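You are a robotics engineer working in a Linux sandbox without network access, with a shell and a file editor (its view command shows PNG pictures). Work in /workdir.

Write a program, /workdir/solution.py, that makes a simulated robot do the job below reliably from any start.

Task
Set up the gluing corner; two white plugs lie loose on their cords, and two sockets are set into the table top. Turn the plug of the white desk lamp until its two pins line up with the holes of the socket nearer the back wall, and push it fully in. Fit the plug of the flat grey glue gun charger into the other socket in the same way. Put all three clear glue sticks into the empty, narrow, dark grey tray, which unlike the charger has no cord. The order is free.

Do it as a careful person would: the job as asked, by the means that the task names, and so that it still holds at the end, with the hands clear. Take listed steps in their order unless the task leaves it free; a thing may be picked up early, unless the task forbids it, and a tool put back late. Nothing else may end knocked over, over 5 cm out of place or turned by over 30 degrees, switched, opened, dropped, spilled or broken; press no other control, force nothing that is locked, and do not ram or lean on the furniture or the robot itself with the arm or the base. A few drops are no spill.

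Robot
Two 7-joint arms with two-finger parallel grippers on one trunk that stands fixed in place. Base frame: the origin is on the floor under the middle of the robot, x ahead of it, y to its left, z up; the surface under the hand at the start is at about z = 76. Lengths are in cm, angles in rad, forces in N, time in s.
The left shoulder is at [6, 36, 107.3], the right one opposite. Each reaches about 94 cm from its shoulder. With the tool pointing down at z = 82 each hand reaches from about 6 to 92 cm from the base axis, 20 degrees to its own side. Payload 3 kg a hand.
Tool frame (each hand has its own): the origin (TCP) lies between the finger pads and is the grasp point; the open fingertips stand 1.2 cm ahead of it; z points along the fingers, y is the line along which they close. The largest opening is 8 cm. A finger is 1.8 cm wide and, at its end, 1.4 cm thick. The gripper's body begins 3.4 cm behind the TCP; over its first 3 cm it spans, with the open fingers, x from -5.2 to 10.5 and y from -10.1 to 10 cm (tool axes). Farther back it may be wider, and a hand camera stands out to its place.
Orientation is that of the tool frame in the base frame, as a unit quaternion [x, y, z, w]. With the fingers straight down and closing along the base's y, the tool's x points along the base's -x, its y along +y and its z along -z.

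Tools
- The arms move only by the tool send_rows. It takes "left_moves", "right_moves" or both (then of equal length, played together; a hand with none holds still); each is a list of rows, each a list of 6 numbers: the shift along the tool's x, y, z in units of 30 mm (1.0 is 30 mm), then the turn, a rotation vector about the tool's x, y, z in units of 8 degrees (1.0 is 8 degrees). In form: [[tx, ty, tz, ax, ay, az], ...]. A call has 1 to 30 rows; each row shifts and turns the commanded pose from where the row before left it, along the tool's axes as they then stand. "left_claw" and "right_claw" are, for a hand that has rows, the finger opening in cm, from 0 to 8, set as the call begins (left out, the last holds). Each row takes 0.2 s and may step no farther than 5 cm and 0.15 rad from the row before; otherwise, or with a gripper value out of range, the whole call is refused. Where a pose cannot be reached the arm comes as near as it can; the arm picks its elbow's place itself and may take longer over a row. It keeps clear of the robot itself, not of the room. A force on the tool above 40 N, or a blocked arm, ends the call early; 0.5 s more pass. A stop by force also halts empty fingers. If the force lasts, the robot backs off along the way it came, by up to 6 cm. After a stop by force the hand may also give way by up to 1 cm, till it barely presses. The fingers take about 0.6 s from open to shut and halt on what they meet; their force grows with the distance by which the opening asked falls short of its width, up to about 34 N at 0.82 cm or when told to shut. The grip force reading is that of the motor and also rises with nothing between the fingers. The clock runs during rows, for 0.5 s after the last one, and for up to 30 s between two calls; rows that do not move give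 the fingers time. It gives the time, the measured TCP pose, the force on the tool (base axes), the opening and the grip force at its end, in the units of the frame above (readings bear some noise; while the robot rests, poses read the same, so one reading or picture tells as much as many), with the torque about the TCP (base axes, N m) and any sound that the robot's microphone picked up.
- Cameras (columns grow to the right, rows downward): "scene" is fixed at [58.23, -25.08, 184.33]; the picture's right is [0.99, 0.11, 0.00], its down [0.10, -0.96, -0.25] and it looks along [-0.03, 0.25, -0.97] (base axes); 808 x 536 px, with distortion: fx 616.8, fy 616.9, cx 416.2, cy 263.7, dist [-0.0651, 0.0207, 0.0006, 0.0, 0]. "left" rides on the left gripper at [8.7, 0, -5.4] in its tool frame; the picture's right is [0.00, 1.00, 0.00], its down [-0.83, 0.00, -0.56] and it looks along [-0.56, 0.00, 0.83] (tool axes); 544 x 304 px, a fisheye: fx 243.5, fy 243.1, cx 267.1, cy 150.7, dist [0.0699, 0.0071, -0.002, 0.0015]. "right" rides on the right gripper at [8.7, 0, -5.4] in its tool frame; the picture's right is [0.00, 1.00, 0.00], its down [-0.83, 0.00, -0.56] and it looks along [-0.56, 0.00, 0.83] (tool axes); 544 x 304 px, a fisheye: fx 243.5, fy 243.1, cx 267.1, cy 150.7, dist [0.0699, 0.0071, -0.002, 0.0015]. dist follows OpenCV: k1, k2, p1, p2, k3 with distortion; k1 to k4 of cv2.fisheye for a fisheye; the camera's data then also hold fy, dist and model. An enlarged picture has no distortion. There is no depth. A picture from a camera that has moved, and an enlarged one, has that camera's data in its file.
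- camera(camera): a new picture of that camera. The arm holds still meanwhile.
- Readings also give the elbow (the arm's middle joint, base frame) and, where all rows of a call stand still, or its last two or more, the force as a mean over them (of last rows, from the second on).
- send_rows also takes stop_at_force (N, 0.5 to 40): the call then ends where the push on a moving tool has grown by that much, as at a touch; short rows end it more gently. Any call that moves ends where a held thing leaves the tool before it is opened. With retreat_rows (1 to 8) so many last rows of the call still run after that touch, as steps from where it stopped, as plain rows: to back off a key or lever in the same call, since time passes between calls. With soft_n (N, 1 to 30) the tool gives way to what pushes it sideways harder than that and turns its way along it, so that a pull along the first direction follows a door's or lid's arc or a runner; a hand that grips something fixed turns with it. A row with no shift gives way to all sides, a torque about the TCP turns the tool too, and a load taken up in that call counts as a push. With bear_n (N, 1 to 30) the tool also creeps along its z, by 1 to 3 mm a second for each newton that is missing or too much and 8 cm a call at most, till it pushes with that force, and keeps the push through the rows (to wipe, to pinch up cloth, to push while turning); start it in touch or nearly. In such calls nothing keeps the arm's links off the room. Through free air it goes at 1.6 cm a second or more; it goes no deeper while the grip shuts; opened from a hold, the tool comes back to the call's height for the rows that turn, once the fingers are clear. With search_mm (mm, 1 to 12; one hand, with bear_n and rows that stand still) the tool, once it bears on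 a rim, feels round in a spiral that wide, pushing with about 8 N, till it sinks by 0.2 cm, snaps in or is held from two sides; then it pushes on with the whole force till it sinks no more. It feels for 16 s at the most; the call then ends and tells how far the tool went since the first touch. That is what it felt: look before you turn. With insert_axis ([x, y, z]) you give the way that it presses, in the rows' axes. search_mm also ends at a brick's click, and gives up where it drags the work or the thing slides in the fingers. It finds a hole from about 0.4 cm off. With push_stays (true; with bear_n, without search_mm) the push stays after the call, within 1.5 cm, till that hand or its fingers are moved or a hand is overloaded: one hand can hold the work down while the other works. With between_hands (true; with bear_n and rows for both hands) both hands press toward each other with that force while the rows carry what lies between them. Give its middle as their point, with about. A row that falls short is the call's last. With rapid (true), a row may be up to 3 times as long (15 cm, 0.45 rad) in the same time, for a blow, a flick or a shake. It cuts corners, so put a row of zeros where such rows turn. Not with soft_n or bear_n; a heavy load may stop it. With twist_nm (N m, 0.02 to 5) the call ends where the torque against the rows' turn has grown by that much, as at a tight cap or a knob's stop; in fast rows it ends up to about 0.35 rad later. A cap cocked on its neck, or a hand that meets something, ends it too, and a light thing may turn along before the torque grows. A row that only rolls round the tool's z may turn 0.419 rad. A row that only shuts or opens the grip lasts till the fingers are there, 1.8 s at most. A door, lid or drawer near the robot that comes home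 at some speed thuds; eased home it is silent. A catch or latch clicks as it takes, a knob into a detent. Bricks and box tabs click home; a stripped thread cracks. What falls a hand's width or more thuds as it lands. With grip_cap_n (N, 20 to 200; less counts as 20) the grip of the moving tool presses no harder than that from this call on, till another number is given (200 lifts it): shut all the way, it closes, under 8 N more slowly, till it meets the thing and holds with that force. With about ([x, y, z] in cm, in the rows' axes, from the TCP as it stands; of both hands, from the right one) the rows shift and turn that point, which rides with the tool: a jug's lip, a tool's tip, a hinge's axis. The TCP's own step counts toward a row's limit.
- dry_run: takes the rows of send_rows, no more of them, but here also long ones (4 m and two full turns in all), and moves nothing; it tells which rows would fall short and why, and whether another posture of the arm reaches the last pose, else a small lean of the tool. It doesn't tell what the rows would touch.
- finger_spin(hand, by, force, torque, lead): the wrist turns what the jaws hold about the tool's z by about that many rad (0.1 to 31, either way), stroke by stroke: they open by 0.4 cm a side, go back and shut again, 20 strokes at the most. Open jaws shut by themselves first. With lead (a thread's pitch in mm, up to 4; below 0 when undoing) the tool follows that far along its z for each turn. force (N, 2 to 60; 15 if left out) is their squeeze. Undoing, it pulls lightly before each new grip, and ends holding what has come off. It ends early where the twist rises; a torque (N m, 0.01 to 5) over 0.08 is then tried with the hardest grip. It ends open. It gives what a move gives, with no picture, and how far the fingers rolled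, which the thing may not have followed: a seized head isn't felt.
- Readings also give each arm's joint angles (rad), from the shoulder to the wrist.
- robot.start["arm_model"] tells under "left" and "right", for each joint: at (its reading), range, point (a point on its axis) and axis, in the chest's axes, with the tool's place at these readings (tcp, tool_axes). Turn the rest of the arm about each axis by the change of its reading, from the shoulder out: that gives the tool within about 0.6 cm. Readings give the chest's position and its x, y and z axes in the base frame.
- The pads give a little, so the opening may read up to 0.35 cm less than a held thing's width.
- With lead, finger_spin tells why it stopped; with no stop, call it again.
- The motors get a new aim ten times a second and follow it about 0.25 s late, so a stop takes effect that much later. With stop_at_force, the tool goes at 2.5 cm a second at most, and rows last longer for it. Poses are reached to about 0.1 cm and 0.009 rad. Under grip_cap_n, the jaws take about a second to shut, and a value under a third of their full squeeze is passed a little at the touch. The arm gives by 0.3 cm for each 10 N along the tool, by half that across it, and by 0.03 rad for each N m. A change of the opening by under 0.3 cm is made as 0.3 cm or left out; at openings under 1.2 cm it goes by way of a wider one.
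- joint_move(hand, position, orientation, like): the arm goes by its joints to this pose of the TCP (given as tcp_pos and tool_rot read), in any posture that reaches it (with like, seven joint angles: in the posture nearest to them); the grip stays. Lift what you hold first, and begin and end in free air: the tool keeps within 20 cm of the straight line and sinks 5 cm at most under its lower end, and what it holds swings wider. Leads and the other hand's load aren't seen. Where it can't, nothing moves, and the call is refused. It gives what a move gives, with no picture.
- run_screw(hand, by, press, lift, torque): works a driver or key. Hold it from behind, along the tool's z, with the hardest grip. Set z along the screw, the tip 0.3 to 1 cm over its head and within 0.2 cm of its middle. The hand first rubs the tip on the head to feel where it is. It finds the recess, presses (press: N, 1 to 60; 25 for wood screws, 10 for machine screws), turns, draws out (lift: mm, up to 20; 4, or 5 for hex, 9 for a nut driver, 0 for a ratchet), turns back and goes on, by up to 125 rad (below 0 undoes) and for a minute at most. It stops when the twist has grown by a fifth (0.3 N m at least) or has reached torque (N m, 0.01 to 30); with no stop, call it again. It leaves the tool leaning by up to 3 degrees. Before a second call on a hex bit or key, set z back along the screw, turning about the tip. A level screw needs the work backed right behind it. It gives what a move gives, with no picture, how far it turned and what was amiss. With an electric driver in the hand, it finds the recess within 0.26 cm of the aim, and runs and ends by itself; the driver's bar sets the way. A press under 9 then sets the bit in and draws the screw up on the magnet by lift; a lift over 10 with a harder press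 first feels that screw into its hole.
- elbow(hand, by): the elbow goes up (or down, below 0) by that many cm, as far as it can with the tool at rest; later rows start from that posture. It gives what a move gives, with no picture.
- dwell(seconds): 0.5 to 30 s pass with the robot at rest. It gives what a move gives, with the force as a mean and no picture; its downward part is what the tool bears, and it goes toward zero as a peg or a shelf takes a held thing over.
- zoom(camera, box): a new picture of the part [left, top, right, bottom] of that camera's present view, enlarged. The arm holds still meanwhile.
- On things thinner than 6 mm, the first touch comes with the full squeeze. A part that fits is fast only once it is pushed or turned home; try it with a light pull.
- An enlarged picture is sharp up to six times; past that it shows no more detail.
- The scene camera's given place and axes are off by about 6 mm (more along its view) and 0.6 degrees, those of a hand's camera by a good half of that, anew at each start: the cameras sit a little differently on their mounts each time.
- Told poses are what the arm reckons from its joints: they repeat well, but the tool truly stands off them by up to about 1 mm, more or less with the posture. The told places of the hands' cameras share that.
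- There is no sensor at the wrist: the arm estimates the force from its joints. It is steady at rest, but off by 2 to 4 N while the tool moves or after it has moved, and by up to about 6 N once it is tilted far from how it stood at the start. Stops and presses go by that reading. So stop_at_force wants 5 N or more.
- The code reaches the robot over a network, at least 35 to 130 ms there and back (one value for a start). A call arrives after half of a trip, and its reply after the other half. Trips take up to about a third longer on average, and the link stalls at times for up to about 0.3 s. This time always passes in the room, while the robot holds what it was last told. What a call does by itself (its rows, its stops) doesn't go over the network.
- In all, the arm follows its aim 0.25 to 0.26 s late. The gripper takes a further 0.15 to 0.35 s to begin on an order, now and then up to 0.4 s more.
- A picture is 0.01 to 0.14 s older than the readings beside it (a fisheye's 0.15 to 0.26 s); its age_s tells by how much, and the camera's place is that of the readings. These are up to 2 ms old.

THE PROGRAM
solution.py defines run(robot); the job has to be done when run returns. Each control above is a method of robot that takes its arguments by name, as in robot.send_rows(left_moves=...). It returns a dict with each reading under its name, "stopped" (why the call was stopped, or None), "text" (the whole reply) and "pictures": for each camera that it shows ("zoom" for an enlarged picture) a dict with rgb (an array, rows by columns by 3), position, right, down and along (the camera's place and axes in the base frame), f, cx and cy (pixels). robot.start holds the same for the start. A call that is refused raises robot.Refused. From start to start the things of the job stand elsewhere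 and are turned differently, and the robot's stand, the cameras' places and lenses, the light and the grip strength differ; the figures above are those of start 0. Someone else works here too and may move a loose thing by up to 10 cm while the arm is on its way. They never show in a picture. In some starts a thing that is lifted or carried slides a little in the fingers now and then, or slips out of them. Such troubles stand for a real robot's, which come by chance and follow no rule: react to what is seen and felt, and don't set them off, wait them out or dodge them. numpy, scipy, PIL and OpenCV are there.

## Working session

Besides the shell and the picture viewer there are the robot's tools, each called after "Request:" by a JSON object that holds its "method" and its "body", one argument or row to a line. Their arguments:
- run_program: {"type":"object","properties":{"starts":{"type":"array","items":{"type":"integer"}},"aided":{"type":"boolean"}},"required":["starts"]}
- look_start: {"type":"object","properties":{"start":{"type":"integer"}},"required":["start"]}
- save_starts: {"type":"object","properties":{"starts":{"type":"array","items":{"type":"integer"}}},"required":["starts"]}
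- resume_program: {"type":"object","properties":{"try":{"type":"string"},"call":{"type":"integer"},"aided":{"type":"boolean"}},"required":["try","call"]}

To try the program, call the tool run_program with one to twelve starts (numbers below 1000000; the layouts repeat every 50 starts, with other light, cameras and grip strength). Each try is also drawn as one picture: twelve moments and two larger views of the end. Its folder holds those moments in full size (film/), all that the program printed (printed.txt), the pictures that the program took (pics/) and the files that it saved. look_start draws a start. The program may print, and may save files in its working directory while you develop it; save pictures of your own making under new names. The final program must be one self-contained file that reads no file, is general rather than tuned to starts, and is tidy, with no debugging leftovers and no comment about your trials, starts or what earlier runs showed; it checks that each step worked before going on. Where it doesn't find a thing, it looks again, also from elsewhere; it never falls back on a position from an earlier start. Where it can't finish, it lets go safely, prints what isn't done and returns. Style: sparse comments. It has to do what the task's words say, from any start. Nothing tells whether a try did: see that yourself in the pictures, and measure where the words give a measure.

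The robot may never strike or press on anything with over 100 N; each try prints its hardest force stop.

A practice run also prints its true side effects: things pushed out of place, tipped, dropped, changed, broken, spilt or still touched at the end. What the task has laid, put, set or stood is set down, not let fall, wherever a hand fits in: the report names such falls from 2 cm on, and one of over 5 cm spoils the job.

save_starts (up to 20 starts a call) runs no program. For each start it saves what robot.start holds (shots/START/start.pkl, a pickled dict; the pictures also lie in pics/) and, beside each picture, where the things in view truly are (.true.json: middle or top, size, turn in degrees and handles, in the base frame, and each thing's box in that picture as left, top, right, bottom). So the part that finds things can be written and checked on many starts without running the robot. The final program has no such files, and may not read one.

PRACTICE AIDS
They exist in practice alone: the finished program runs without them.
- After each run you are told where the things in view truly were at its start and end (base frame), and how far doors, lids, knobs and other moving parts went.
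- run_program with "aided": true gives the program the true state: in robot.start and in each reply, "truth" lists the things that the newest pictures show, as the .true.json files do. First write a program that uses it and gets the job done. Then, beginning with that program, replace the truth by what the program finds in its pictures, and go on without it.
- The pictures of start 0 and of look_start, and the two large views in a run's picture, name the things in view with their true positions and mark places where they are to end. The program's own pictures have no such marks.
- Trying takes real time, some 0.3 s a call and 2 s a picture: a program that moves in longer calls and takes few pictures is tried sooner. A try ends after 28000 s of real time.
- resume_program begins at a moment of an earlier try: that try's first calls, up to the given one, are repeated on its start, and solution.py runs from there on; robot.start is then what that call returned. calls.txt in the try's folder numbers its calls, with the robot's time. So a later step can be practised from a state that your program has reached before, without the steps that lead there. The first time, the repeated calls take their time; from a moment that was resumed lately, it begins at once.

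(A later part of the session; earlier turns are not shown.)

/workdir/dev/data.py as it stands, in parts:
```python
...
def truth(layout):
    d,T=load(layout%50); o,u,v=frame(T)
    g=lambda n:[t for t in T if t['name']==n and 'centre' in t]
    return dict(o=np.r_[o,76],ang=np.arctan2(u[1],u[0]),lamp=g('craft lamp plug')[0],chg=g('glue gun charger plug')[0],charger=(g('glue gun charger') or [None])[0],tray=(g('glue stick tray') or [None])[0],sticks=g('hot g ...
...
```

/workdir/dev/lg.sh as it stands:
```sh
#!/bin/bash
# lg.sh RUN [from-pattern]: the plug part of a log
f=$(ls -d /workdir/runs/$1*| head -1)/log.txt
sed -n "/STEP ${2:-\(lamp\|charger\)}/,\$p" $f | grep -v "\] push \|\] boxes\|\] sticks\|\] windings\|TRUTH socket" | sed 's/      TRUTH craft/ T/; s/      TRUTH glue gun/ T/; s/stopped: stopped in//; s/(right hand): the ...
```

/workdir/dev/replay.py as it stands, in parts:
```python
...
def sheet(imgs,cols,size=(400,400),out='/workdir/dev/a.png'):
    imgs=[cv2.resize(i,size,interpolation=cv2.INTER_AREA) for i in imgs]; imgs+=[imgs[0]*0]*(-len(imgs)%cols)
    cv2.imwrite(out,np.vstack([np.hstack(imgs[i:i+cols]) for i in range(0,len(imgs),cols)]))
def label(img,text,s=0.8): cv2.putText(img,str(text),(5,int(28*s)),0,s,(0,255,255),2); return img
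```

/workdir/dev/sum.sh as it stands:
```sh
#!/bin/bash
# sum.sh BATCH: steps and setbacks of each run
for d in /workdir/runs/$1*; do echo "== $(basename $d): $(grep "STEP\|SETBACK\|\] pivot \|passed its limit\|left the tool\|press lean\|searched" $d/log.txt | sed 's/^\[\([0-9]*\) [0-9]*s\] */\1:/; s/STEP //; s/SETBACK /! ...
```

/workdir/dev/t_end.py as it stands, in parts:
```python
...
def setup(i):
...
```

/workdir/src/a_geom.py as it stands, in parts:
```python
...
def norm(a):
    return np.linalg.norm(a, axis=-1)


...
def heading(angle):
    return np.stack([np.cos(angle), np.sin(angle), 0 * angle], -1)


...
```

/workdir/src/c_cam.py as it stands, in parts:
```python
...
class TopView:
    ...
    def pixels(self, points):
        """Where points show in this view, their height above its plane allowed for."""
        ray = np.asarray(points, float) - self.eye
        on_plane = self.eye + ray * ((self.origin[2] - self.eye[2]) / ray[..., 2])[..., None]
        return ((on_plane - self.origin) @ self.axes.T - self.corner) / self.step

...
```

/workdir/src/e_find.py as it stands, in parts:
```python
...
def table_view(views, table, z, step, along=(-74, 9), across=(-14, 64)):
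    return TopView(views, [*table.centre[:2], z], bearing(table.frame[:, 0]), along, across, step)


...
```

```bash
cd /workdir && dev/sum.sh 025; dev/lg.sh 025_start408 lamp 170 | head -50; cat dev/fs.py
```

```text
== 025_start408: 18:sticks 70:charger 108:lamp 114:!the plug is not squarely in the fingers 128:lamp 133:!the plug is not squarely in the fingers 147:lamp 147:!no grasp was found 163:lamp 163:!no grasp was found 173:lamp 173:!no grasp was found 182:lamp 182:!no grasp was found 
Not done: the lamp's plug is not in its socket
== 025_start410: 17:sticks 52:lamp 60:pivot 96:charger 138:searched (-62 8) True 138:sticks 
== 025_start412: 17:sticks 66:lamp 90:press 114:charger 144:press 158:!the plug does not go fully in 166:charger 195:press 210:!the plug does not go fully in 220:charger 
== 025_start413: 19:sticks 71:lamp 79:pivot 120:charger 129:SLIP 129:!the thing slipped or was held back 142:charger 
== 025_start414: 20:sticks 71:lamp 110:charger 
== 025_start418: 20:sticks 68:charger 104:lamp 104:!no grasp was found 115:lamp 115:!no grasp was found 124:lamp 124:!no grasp was found 140:lamp 140:!no grasp was found 150:lamp 150:!no grasp was found 160:lamp 160:!no grasp was found 
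Not done: the lamp's plug is not in its socket
== 025_start419: 17:sticks 64:lamp 102:charger 
== 025_start424: 14:sticks 59:lamp 67:pivot 101:charger 
== 025_start429: 15:sticks 60:lamp 68:pivot 82:!the thing cannot be carried there in this grasp 93:charger 129:press 150:lamp 150:!no grasp was found 156:lamp 156:!no grasp was found 168:lamp 168:!no grasp was found 174:lamp 174:!no grasp was found 180:lamp 180:!no grasp was found 
Not done: the lamp's plug is not in its socket
== 025_start446: 18:sticks 67:lamp 75:pivot 105:press 130:charger 
== 025_start447: 19:sticks 70:lamp 109:charger 
== 025_start449: 20:sticks 73:lamp 73:!no grasp was found 83:charger 119:lamp 119:!no grasp was found 128:lamp 128:!no grasp was found 143:lamp 143:!no grasp was found 152:lamp 152:!no grasp was found 161:lamp 161:!no grasp was found 
Not done: the lamp's plug is not in its socket
[108 157s] STEP lamp
[108 157s] endings 2.06 ((-174 5.08 5.08 [1.29 3.84]) (186 43.74 43.74 [1.29 3.84]) (6 2.06 2.06 [1.29 3.84]) (-354 40.63 40.63 [1.29 3.84]))
[108 157s] plan right 8.81 grasp [-0.00 -0.60 0.55] 39.00 skew 22.00 goal [0.00 0.00 1.20] turn 5.69
[108 157s] travel right [94.87 -39.96 86.63] 0.93
[111 179s] plug seen [-0.17 0.22 -0.15] 0.55 1.50
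[111 179s]  T lamp plug err [-0.06 0.08 -0.10] z 78.10 yaw err 0.37 tilt 1.50 true 1
[111 179s] plan right 7.23 grasp [-0.00 -1.10 0.42] 45.00 skew 11.00 goal [0.00 0.00 1.20] turn 5.50
[114 186s] SETBACK the plug is not squarely in the fingers
[125 196s] lamps (((-3.00 24.80 -0.90) 179 0.86) ((-27.20 -18.80 11.10) -70 0.43))
[127 196s] plugs (((-20.00 0.00) 1.00 -28.30 8.40 21.50 17.50) ((3.00 9.00) 0.98 3.10 -14.80 20.50 14.00))
[127 196s]  T lamp plug err [0.07 -0.22 0.07] z 78.10 yaw err -0.16 tilt 3.24 true 2
[127 196s]  T charger plug err [-0.04 0.18 -0.05] z 77.20 yaw err -0.13 tilt 0.00 true 1
[128 196s] STEP lamp
[128 196s] endings 1.85 ((177 42.97 42.97 [1.60 4.51]) (-183 5.31 5.31 [1.60 4.51]) (-3 1.85 1.85 [1.60 4.51]) (357 25.17 25.17 [1.60 4.51]))
[128 196s] plan right 15.42 grasp [-0.00 -1.50 0.32] 45.00 skew 11.00 goal [0.00 0.00 1.20] turn -2.97
[128 196s] travel right [95.42 -38.87 86.36] 0.84
[130 218s] plug seen [-0.14 0.26 -0.02] 0.50 2.26
[130 218s]  T lamp plug err [-0.09 0.04 0.04] z 78.10 yaw err -0.25 tilt 2.26 true 2
[130 218s] plan right 13.33 grasp [-0.00 -1.50 0.32] 45.00 skew 11.00 goal [0.00 0.00 1.20] turn -2.87
[133 223s] SETBACK the plug is not squarely in the fingers
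[144 233s] lamps (((-3.00 24.80 -0.90) 179 0.87) ((-27.40 -18.80 11.10) -64 0.46))
[146 233s] plugs (((4.00 11.00) 1.01 3.10 -18.60 20.50 13.50) ((-20.00 0.00) 1.00 -28.30 8.60 21.50 18.00))
[146 233s]  T lamp plug err [0.14 -0.17 0.04] z 78.10 yaw err -0.32 tilt 3.66 true 3
[146 233s]  T charger plug err [-0.04 0.18 -0.05] z 77.20 yaw err -0.13 tilt 0.00 true 1
[147 233s] STEP lamp
[147 233s] endings 1.92 ((168 42.85 42.85 [1.85 5.33]) (-192 5.48 5.48 [1.85 5.33]) (-12 1.92 1.92 [1.85 5.33]) (348 24.51 24.51 [1.85 5.33]))
[147 233s] SETBACK no grasp was found
[160 262s] lamps (((-3.00 24.80 -0.90) 179 0.86) ((-28.00 -19.20 11.10) -55 0.43))
[162 262s] plugs (((4.00 11.00) 1.01 3.90 -18.60 20.50 13.50) ((-20.00 0.00) 1.00 -28.30 8.50 21.50 18.00))
[162 262s]  T lamp plug err [0.14 -0.17 0.06] z 78.10 yaw err -0.28 tilt 3.47 true 3
[162 262s]  T charger plug err [-0.04 0.18 -0.05] z 77.20 yaw err -0.13 tilt 0.00 true 1
[163 262s] STEP lamp
[163 262s] endings 1.95 ((168 42.88 42.88 [1.85 5.33]) (-192 5.47 5.47 [1.85 5.33]) (-12 1.95 1.95 [1.85 5.33]) (348 24.33 24.33 [1.85 5.33]))
[163 262s] SETBACK no grasp was found
[170 262s] lamps (((-3.00 24.80 -0.90) 179 0.87) ((-27.40 -18.60 11.10) -66 0.43))
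[172 262s] plugs (((4.00 11.00) 1.01 3.90 -18.60 20.50 13.50) ((-20.00 0.00) 1.00 -28.30 8.60 21.50 18.00) ((5.00 7.00) 0.56 -19.20 -79.70 13.50 3.50))
[172 262s]  T lamp plug err [0.15 -0.17 0.01] z 78.10 yaw err -0.28 tilt 3.54 true 3
[172 262s]  T charger plug err [-0.04 0.18 -0.05] z 77.20 yaw err -0.13 tilt 0.00 true 1
[173 262s] STEP lamp
[173 262s] endings 1.96 ((168 42.97 42.97 [1.86 5.33]) (-192 5.49 5.49 [1.86 5.33]) (-12 1.96 1.96 [1.86 5.33]) (348 24.00 24.00 [1.86 5.33]))
[173 262s] SETBACK no grasp was found
[180 262s] lamps (((-3.00 24.80 -0.90) 179 0.87) ((-27.60 -18.80 11.10) -61 0.44))
[182 262s] plugs (((4.00 11.00) 1.01 3.90 -18.60 20.00 14.00) ((-20.00 0.00) 1.00 -28.30 8.30 21.50 17.50))
[182 262s]  T lamp plug err [0.15 -0.17 0.01] z 78.10 yaw err -0.29 tilt 3.53 true 3
[182 262s]  T charger plug err [-0.04 0.18 -0.05] z 77.20 yaw err -0.13 tilt 0.00 true 1
[182 262s] STEP lamp
[182 262s] endings 1.99 ((168 43.04 43.04 [1.86 5.33]) (-192 5.43 5.43 [1.86 5.33]) (-12 1.99 1.99 [1.86 5.33]) (348 24.68 24.68 [1.86 5.33]))
[182 262s] SETBACK no grasp was found
[189 262s] lamps (((-3.00 24.80 -0.90) 179 0.87) ((-27.40 -18.80 11.10) -62 0.44))
[191 262s] plugs (((4.00 11.00) 1.01 3.80 -18.60 20.50 14.00) ((-20.00 0.00) 1.00 -28.30 8.60 21.50 18.00))
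# fs.py cols RUN:index ... : survey top views near the sockets, with reach arcs
from replay import *
imgs=[]
for a in sys.argv[2:]:
    run,ks=a.split(':'); R=list(records('*'+run,['survey']))
    for k in ks.split(','):
        r=R[int(k)]; S=r.scene; top=table_view(r.views,S.table,78,0.07,(-28,10),(-10,28))
        im=np.clip((top.rgb/np.median(top.rgb)-0.25)*190,0,255).astype(np.uint8)[...,::-1].copy()
        for rad in (85,90): cv2.polylines(im,[np.rint(top.pixels(np.array([6,-36,78])+rad*heading(np.linspace(-1,1,99)))).astype(np.int32)],False,(0,160,0),1)
        P=lambda p:tuple(int(v) for v in top.pixels(p))
        for n,c in zip(PLUGS,((0,0,255),(255,0,0))):
            if n in S.plugs:
                cv2.line(im,P(S.plugs[n].centre),P(S.plugs[n].world([0,-2,0])),c,2)
                for q in S.cords[n][::3]: cv2.circle(im,P(r.views[0].at_height(q,78)),2,c,-1)
        imgs.append(label(im[::-1].copy(),'%d/%d'%(r.start,r.n)))
cols=int(sys.argv[1]); W=min(1560//cols,540); sheet(imgs,cols,(W,W))
```

```bash
cd /workdir/dev && python3 fs.py 4 408:1,2,3,4 418:1,2 429:1,2,3 449:1,2 412:2 && cd .. && dev/lg.sh 025_start429 lamp 170 | head -32
```

```text
[60 92s] STEP lamp
[60 92s] endings 8.94 ((105 8.94 8.94 [-3.62 5.99]) (-255 19.83 19.83 [-3.62 5.99]) (-75 15.54 15.54 [-3.62 5.99]) (285 12.24 12.24 [-3.62 5.99]))
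[60 92s] plan right 24.37 grasp [-0.00 -1.50 0.32] 45.00 skew -11.00 goal [-0.26 0.00 1.19] turn 284.77
[60 92s] travel right [88.55 -11.52 86.55] 0.57
[62 114s] plug seen [-0.77 -0.43 -0.17] 0.52 1.49
[62 114s]  T lamp plug err [-0.20 -0.12 -0.02] z 78.10 yaw err -0.30 tilt 1.49 true 1
[62 114s] plan right 23.94 grasp [-0.00 -1.50 0.32] 45.00 skew -11.00 goal [-0.26 0.00 1.19] turn 285.16
[66 124s] held [0.97 -0.03 1.62] was [0.89 -0.04 1.32] [4.53 1.42 -3.99] 0.18
[66 124s]  T lamp plug err [0.20 0.04 -0.28] z 78.20 yaw err -5.28 tilt 0.49 true 1
[68 126s] held [1.16 -0.07 1.38] was [0.97 -0.03 1.62] [2.81 3.03 0.87] 0.18
[68 126s]  T lamp plug err [0.18 0.15 0.11] z 80.60 yaw err -3.84 tilt 4.46 true 1
[68 126s] carry cost 17.68 0.70 turn 290.06
[68 126s] pivot tilt 0.00 via [nan nan nan]
[72 142s] held [1.15 -0.13 1.44] was [1.16 -0.07 1.38] [-6.16 0.41 -0.30] 0.47
[72 142s]  T lamp plug err [0.01 0.07 -0.04] z 80.40 yaw err 0.12 tilt 4.89 true 4
[74 147s] pivoted [-13.92 -0.84 1.30] [-0.44 0.15 -0.03] lean [40.25 33.68] rel [-1.44 -8.14 3.66]
[77 148s] held [0.47 -0.03 1.93] was [0.94 -0.02 1.59] [0.04 4.63 -0.80] 0.36
[77 148s]  T lamp plug err [0.30 0.00 -0.49] z 81.00 yaw err 0.23 tilt 9.42 true 27
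[77 148s] carry cost 4.06 0.51 turn -0.52
[77 148s] seat tilt 5.16 via [nan nan nan]
[79 151s] socket seen [-0.81 0.09 0.00] 0.50 0.63
[80 151s] held [0.54 0.00 1.66] was [0.47 -0.03 1.93] [0.57 -20.46 0.96] 0.44
[80 151s]  T lamp plug err [-0.09 0.01 0.07] z 82.50 yaw err 0.03 tilt 15.81 true 13
[82 153s] held [0.66 0.01 1.60] was [0.54 0.00 1.66] [-0.12 2.87 -0.34] 0.55
[82 153s]  T lamp plug err [-0.04 0.02 0.02] z 85.50 yaw err 0.19 tilt 12.57 true 13
[82 153s] SETBACK the thing cannot be carried there in this grasp
[84 158s]     row 7  changed by as much as was asked; the commanded pose now l
[92 168s] lamps (((-3.20 25.60 -0.90) -178 0.82) ((-31.00 -18.80 11.10) -122 0.39))
[93 168s] plugs (((-17.00 7.00) 1.06 -12.50 3.80 12.00 18.00) ((1.00 -2.00) 0.66 -18.50 -118.40 21.50 8.00) ((1.00 3.00) 0.65 -16.60 -97.60 23.50 19.50) ((-3.00 1.00) 0.6
[93 168s]  T lamp plug err [5.13 1.88 0.65] z 78.50 yaw err 133.05 tilt 10.91 true 33
[93 168s]  T charger plug err [0.35 0.26 0.09] z 78.10 yaw err 0.10 tilt 4.40 true 0
[93 168s] STEP charger
```

View /workdir/dev/a.png

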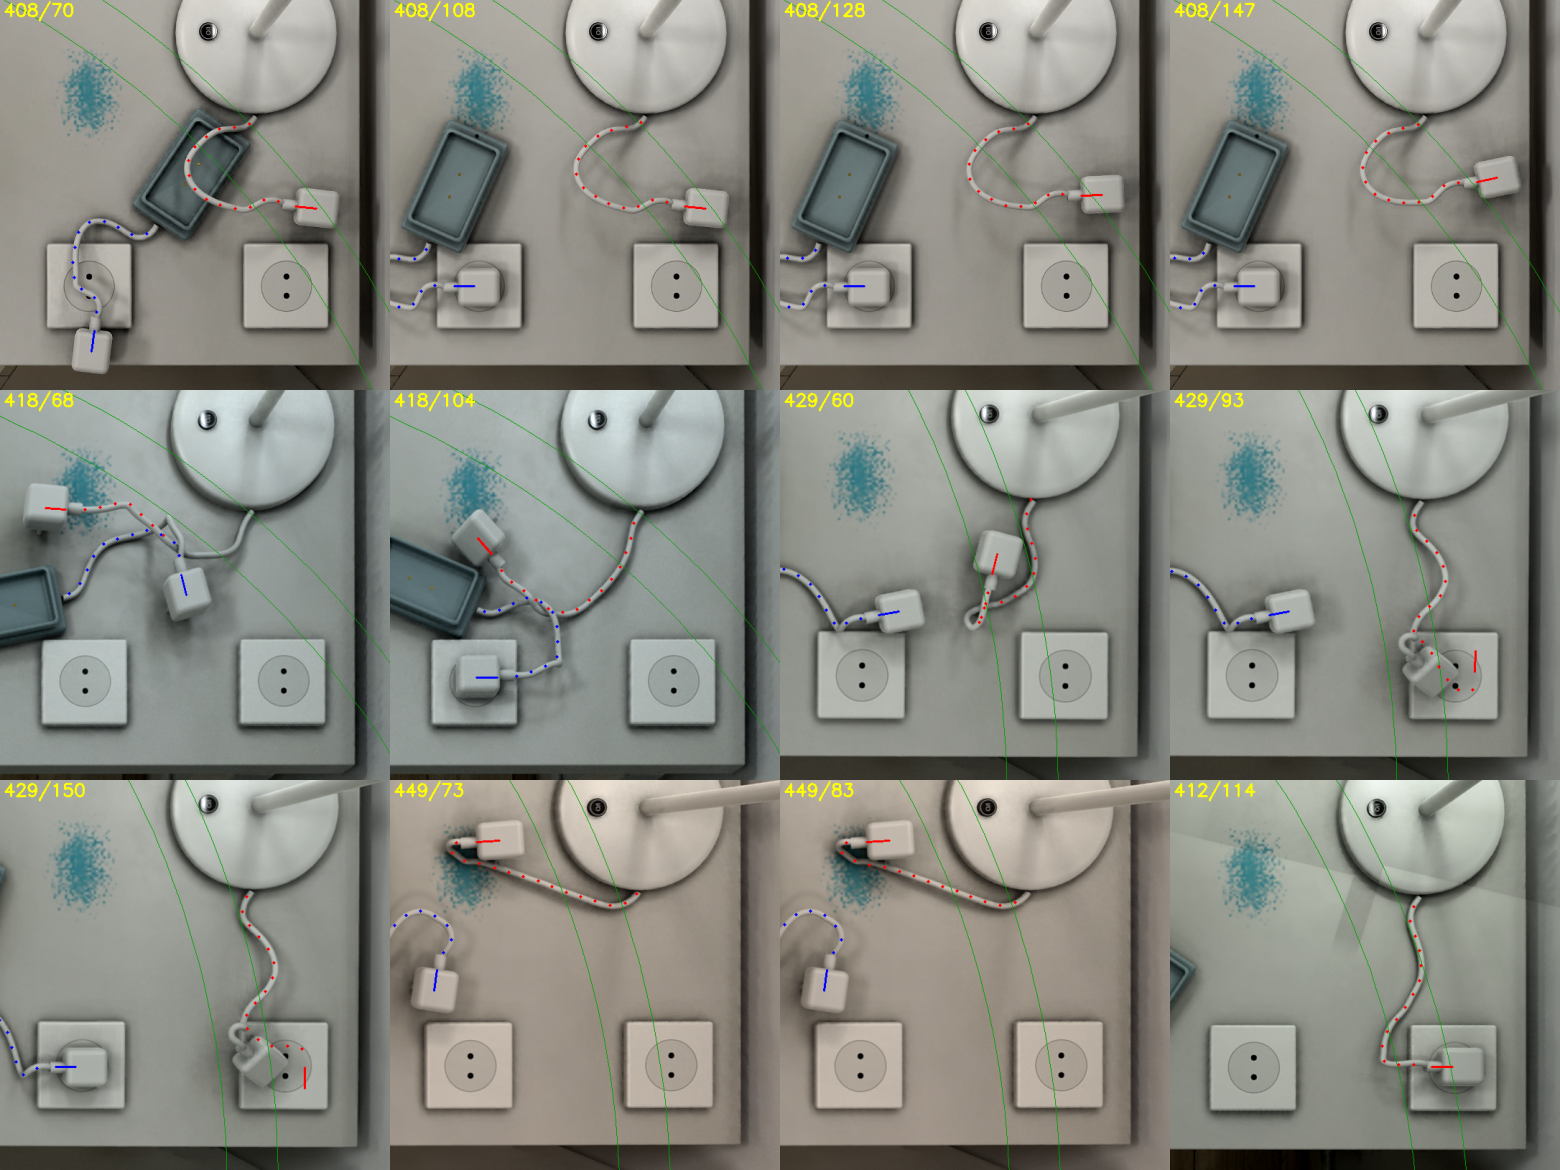

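```bash
cd /workdir && cat dev/t_end.py dev/t_plan.py dev/replay.py dev/build.py; sed -n 1,30p dev/data.py
```

```text
from replay import *
class FR:
    def __init__(s,d): s.start=d
def setup(i):
    T=truth(i); J=Job(FR(T['start'])); table=Pose(T['o']+[0,0,.9],yawed(T['ang'])); S=J.scene=Scene(table)
    V=Survey(None,[View(T['start']['pictures']['scene'])])
    P=[Pose(np.r_[T[k]['centre'][:2],79.05],yawed(np.radians(T[k]['yaw'])),0.9) for k in ('lamp','chg')]
    S.plugs=dict(zip(PLUGS,P)); S.plugs_in=lambda v:P
    S.read_lamp(V)
    if 'lamp' not in S.devices and i!=48: S.devices['lamp']=Pose(table.world([-3,25,-.9]),table.frame@yawed(np.pi))
    if T['charger']:
        c=Pose(T['charger']['centre'],yawed(np.radians(T['charger']['yaw']))); S.devices['charger']=c
    else: S.read_boxes(V)
    if T['tray']: S.tray=Pose(T['tray']['centre'],yawed(np.radians(T['tray']['yaw'])))
    S.read_plugs(V)
    for n,p in zip(PLUGS,P):
        if S.plugs.get(n) is not p: S.plugs[n]=p; S.cords[n]=np.zeros((0,3))
    return J,S,V
def one(i):
    J,S,V=setup(i); top=table_view(V,S.table,77.5,0.15,(-60,10),(-18,32))
    im=np.clip((top.rgb/np.median(top.rgb)-0.3)*220,0,255).astype(np.uint8)[...,::-1].copy()
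    P=lambda pts:np.rint(top.pixels(pts)).astype(np.int32); out=[]
    for n,col in zip(PLUGS,((0,0,255),(255,0,0))):
        t=time.time(); En=S.endings(n,J.rig.arms[0].chain.shoulder); C,tr,c=Scene.endings.__globals__['DEBUG']; w,k=np.unravel_index(c.argmin(),c.shape)
        j=C.joints(tr[:,w,k]); cv2.polylines(im,[P(j[-1])],False,col,2); cv2.polylines(im,[P(j[0])],False,(0,200,255),1)
        if n=='charger':
            cv2.polylines(im,[P(j[:,-1])],False,(0,160,0),2); f=Pose(j[-1,-1],yawed(tr[-1,w,k,-1]))
            cv2.polylines(im,[P(f.world(CHARGER_HALF*[[1,1,0],[1,-1,0],[-1,-1,0],[-1,1,0]]))],True,col,1)
        if k: cv2.polylines(im,[P(j[:,0])],False,(255,0,255),1)
        out.append('%s %.1f: '%(n[0],c.min())+' '.join('%d%s=%.0f'%(np.degrees(e.turn),'v'*(e.via is not None),e.cost) for e in sorted(En,key=lambda e:e.cost)[:4]))
    return label(im[::-1].copy(),i,1.1),'%d '%i+' | '.join(out)+' %.1fs'%(time.time()-t)
if __name__=='__main__':
    from multiprocessing import Pool
    with Pool(2) as p: R=p.map(one,eval(sys.argv[1]))
    print('\n'.join(r[1] for r in R)); cols=int(sys.argv[2]); W=1560//cols; sheet([r[0] for r in R],cols,(W,W*50//70))
from t_end import *
def plan(i):
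    J,S,V=setup(i); out=[]; t=time.time(); arm=J.rig.arms[0]
    for n in PLUGS:
        own=[n+' plug']+(['charger'] if n=='charger' and S.charger_gap(S.sockets[n].centre)<5 else [])
        B=S.blocks(*own); P=S.plugs[n]; En=S.endings(n,arm.chain.shoulder)
        pl=J.plan_plug(B,n,En,P)
        out.append('NONE' if not pl else '%.1f p%d o%.1f t%d e%.0f%s'%(pl.cost,np.degrees(np.arcsin(pl.grasp.frame[2,0])),norm(pl.grasp.centre[:2]),np.degrees(pl.goal.turn),pl.goal.ending.cost if pl.goal.ending else -1,(' PIVOT' if pl.goal.facing.any() else '')+(' VIA' if not np.isnan(pl.goal.via[0]) else '')+(' FETCH %s'%S.table.local(pl.goal.centre)[:2].round() if pl.handling is PLUG_CORNERS else '')+(' skew %d'%np.degrees(pl.skew) if pl.skew else '')))
    return '%d %s %.0fs'%(i,' | '.join(out),time.time()-t)
if __name__=='__main__':
  from multiprocessing import Pool
  with Pool(2) as p:
    for r in p.imap(plan,list(map(int,sys.argv[1:])) or range(50)): print(r,flush=True)
import sys,time,pickle,types; sys.path.insert(0,'/workdir/dev')
from data import *
exec(src())
def note(*a): pass
check=dump=note_call=note
np.set_printoptions(precision=2,suppress=True,linewidth=170)
def records(pattern,kinds):
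    for run in sorted(glob.glob(f'/workdir/runs/{pattern}')):
        if not os.path.exists(run+'/dump.pkl'): continue
        if not os.path.exists(run+'/keys.json'):
            json.dump({int(cv2.imread(f)[::7,::11].astype(int).sum()):f for f in glob.glob(run+'/pics/*.png')},open(run+'/keys.json','w'))
        keys=json.load(open(run+'/keys.json'))
        def make(x):
            t,v=x
            if t=='view':
                o=View.__new__(View); vars(o).update(v); o.cache={}; o.file=keys[str(v['key'])]; o.rgb=cv2.imread(o.file)[...,::-1].copy(); return o
            if t=='pose': return Pose(*v)
            if t=='scene':
                o=Scene(make(v['table'])); vars(o).update({k:make(w) for k,w in v.items()}); return o
            if t=='dict': return {k:make(w) for k,w in v.items()}
            if t=='list': return [make(w) for w in v]
            return v
        with open(run+'/dump.pkl','rb') as f:
            while True:
                try: kind,n,tr,things=pickle.load(f)
                except EOFError: break
                if kind in kinds:
                    r=types.SimpleNamespace(**make(things)); r.kind,r.n,r.truth,r.run=kind,n,tr or [],os.path.basename(run); r.start=int(run.split('start')[-1]); yield r
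def nearest(r,name,p):
    T=[t for t in r.truth if t['name'].endswith(name) and 'centre' in t and t.get('size')]
    return min(T,key=lambda t:norm(np.array(t['centre'])-p)) if T else None
def draw_plug(view,pose,img=None,colour=(0,0,255)):
    img=view.rgb[...,::-1].copy() if img is None else img
    pts,w=FINE_PLUG.outline(pose.local(view.position)[None])[:2]
    for p in view.project(pose.world(pts[0][w[0]>0])): cv2.circle(img,(int(round(p[0])),int(round(p[1]))),1,colour,-1)
    return img
def sheet(imgs,cols,size=(400,400),out='/workdir/dev/a.png'):
    imgs=[cv2.resize(i,size,interpolation=cv2.INTER_AREA) for i in imgs]; imgs+=[imgs[0]*0]*(-len(imgs)%cols)
    cv2.imwrite(out,np.vstack([np.hstack(imgs[i:i+cols]) for i in range(0,len(imgs),cols)]))
def label(img,text,s=0.8): cv2.putText(img,str(text),(5,int(28*s)),0,s,(0,255,255),2); return img
import sys,glob
s=''.join(open(f).read() for f in sorted(glob.glob('/workdir/src/*.py')))
if 'final' in sys.argv: s=''.join(l for l in s.splitlines(True) if not l.rstrip().endswith('# dbg'))
else: s+=open('/workdir/dev/dbg.py').read()
compile(s,'solution.py','exec')
open('/workdir/solution.py','w').write(s); print(len(s.splitlines()),'lines')
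import sys,glob,json,os; sys.path.insert(0,'/workdir/dev')
from lib import load,frame
from mont import mont
def src(*names):
    return ''.join(open(f).read() for f in sorted(glob.glob('/workdir/src/*.py')) if not names or os.path.basename(f)[0] in names)
import cv2, numpy as np
def pic(f):
    d=json.load(open(f[:-4]+'.json')); d['rgb']=cv2.imread(f)[...,::-1].copy(); return d
def runpics(run):
    return [(os.path.basename(f)[:-4],pic(f)) for f in sorted(glob.glob(run+'/pics/*.png'))]
def truth(layout):
    d,T=load(layout%50); o,u,v=frame(T)
    g=lambda n:[t for t in T if t['name']==n and 'centre' in t]
    return dict(o=np.r_[o,76],ang=np.arctan2(u[1],u[0]),lamp=g('craft lamp plug')[0],chg=g('glue gun charger plug')[0],charger=(g('glue gun charger') or [None])[0],tray=(g('glue stick tray') or [None])[0],sticks=g('hot glue stick'),start=d)
def u8(x,lo,hi): return np.clip((x-lo)/(hi-lo)*255,0,255).astype(np.uint8)
```

```bash
cd /workdir/dev && cat > t_arcs.py <<'E'
from t_end import *
def one(i):
    J,S,V=setup(i); top=table_view(V,S.table,78,0.1,(-28,10),(-10,28))
    im=np.clip((top.rgb/np.median(top.rgb)-0.25)*190,0,255).astype(np.uint8)[...,::-1].copy()
    sh=np.array([6,-36,78])
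    for rad in (85,90): cv2.polylines(im,[np.rint(top.pixels(sh+rad*heading(np.linspace(-1,1,99)))).astype(np.int32)],False,(0,160,0),1)
    return label(im[::-1].copy(),'%d s%.1f p%.1f t%d'%(i,norm((S.table.centre-sh)[:2]),norm((S.plugs['lamp'].centre-sh)[:2]),truth(i)['lamp']['tilt']),0.6)
if __name__=='__main__':
    from multiprocessing import Pool
    with Pool(2) as p: R=p.map(one,eval(sys.argv[1]))
    sheet(R,4,(380,380))
    sh=np.array([6,-36])
    print(sorted([(round(float(norm(truth(i)['o'][:2]-sh)),1),i) for i in range(50)])[-16:])
    print(sorted([(round(float(norm(truth(i)['lamp']['centre'][:2]-sh)),1),i) for i in range(50)])[-20:])
    print([(i,k,truth(i)[k]['tilt']) for i in range(50) for k in('lamp','chg') if truth(i)[k]['tilt']>8])
E
OMP_NUM_THREADS=1 python3 t_arcs.py "[1,2,9,11,32,5,6,20,38,41,43,12]"
```

```text
[(88.6, 31), (88.8, 14), (89.0, 42), (89.2, 30), (89.3, 0), (89.5, 20), (89.7, 32), (89.9, 40), (90.0, 43), (90.2, 4), (90.3, 12), (90.5, 5), (90.5, 46), (90.7, 10), (91.0, 29), (91.3, 49)]
[(82.2, 4), (82.2, 31), (82.4, 20), (83.3, 5), (83.8, 35), (84.0, 25), (84.1, 30), (84.9, 26), (86.0, 38), (86.2, 29), (86.9, 45), (88.3, 2), (88.3, 28), (89.0, 44), (89.1, 12), (89.4, 8), (90.1, 9), (90.2, 1), (91.7, 11), (96.2, 32)]
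[(0, 'lamp', 36), (1, 'lamp', 9), (1, 'chg', 12), (3, 'chg', 14), (4, 'chg', 9), (5, 'lamp', 25), (6, 'lamp', 34), (9, 'chg', 12), (14, 'lamp', 36), (16, 'lamp', 23), (17, 'chg', 17), (20, 'lamp', 10), (21, 'lamp', 11), (28, 'chg', 13), (34, 'lamp', 15), (36, 'lamp', 15), (37, 'lamp', 11), (39, 'lamp', 38), (40, 'lamp', 10), (40, 'chg', 11), (41, 'lamp', 11), (42, 'chg', 12), (46, 'chg', 12), (47, 'chg', 10), (48, 'chg', 29), (49, 'lamp', 24)]
```

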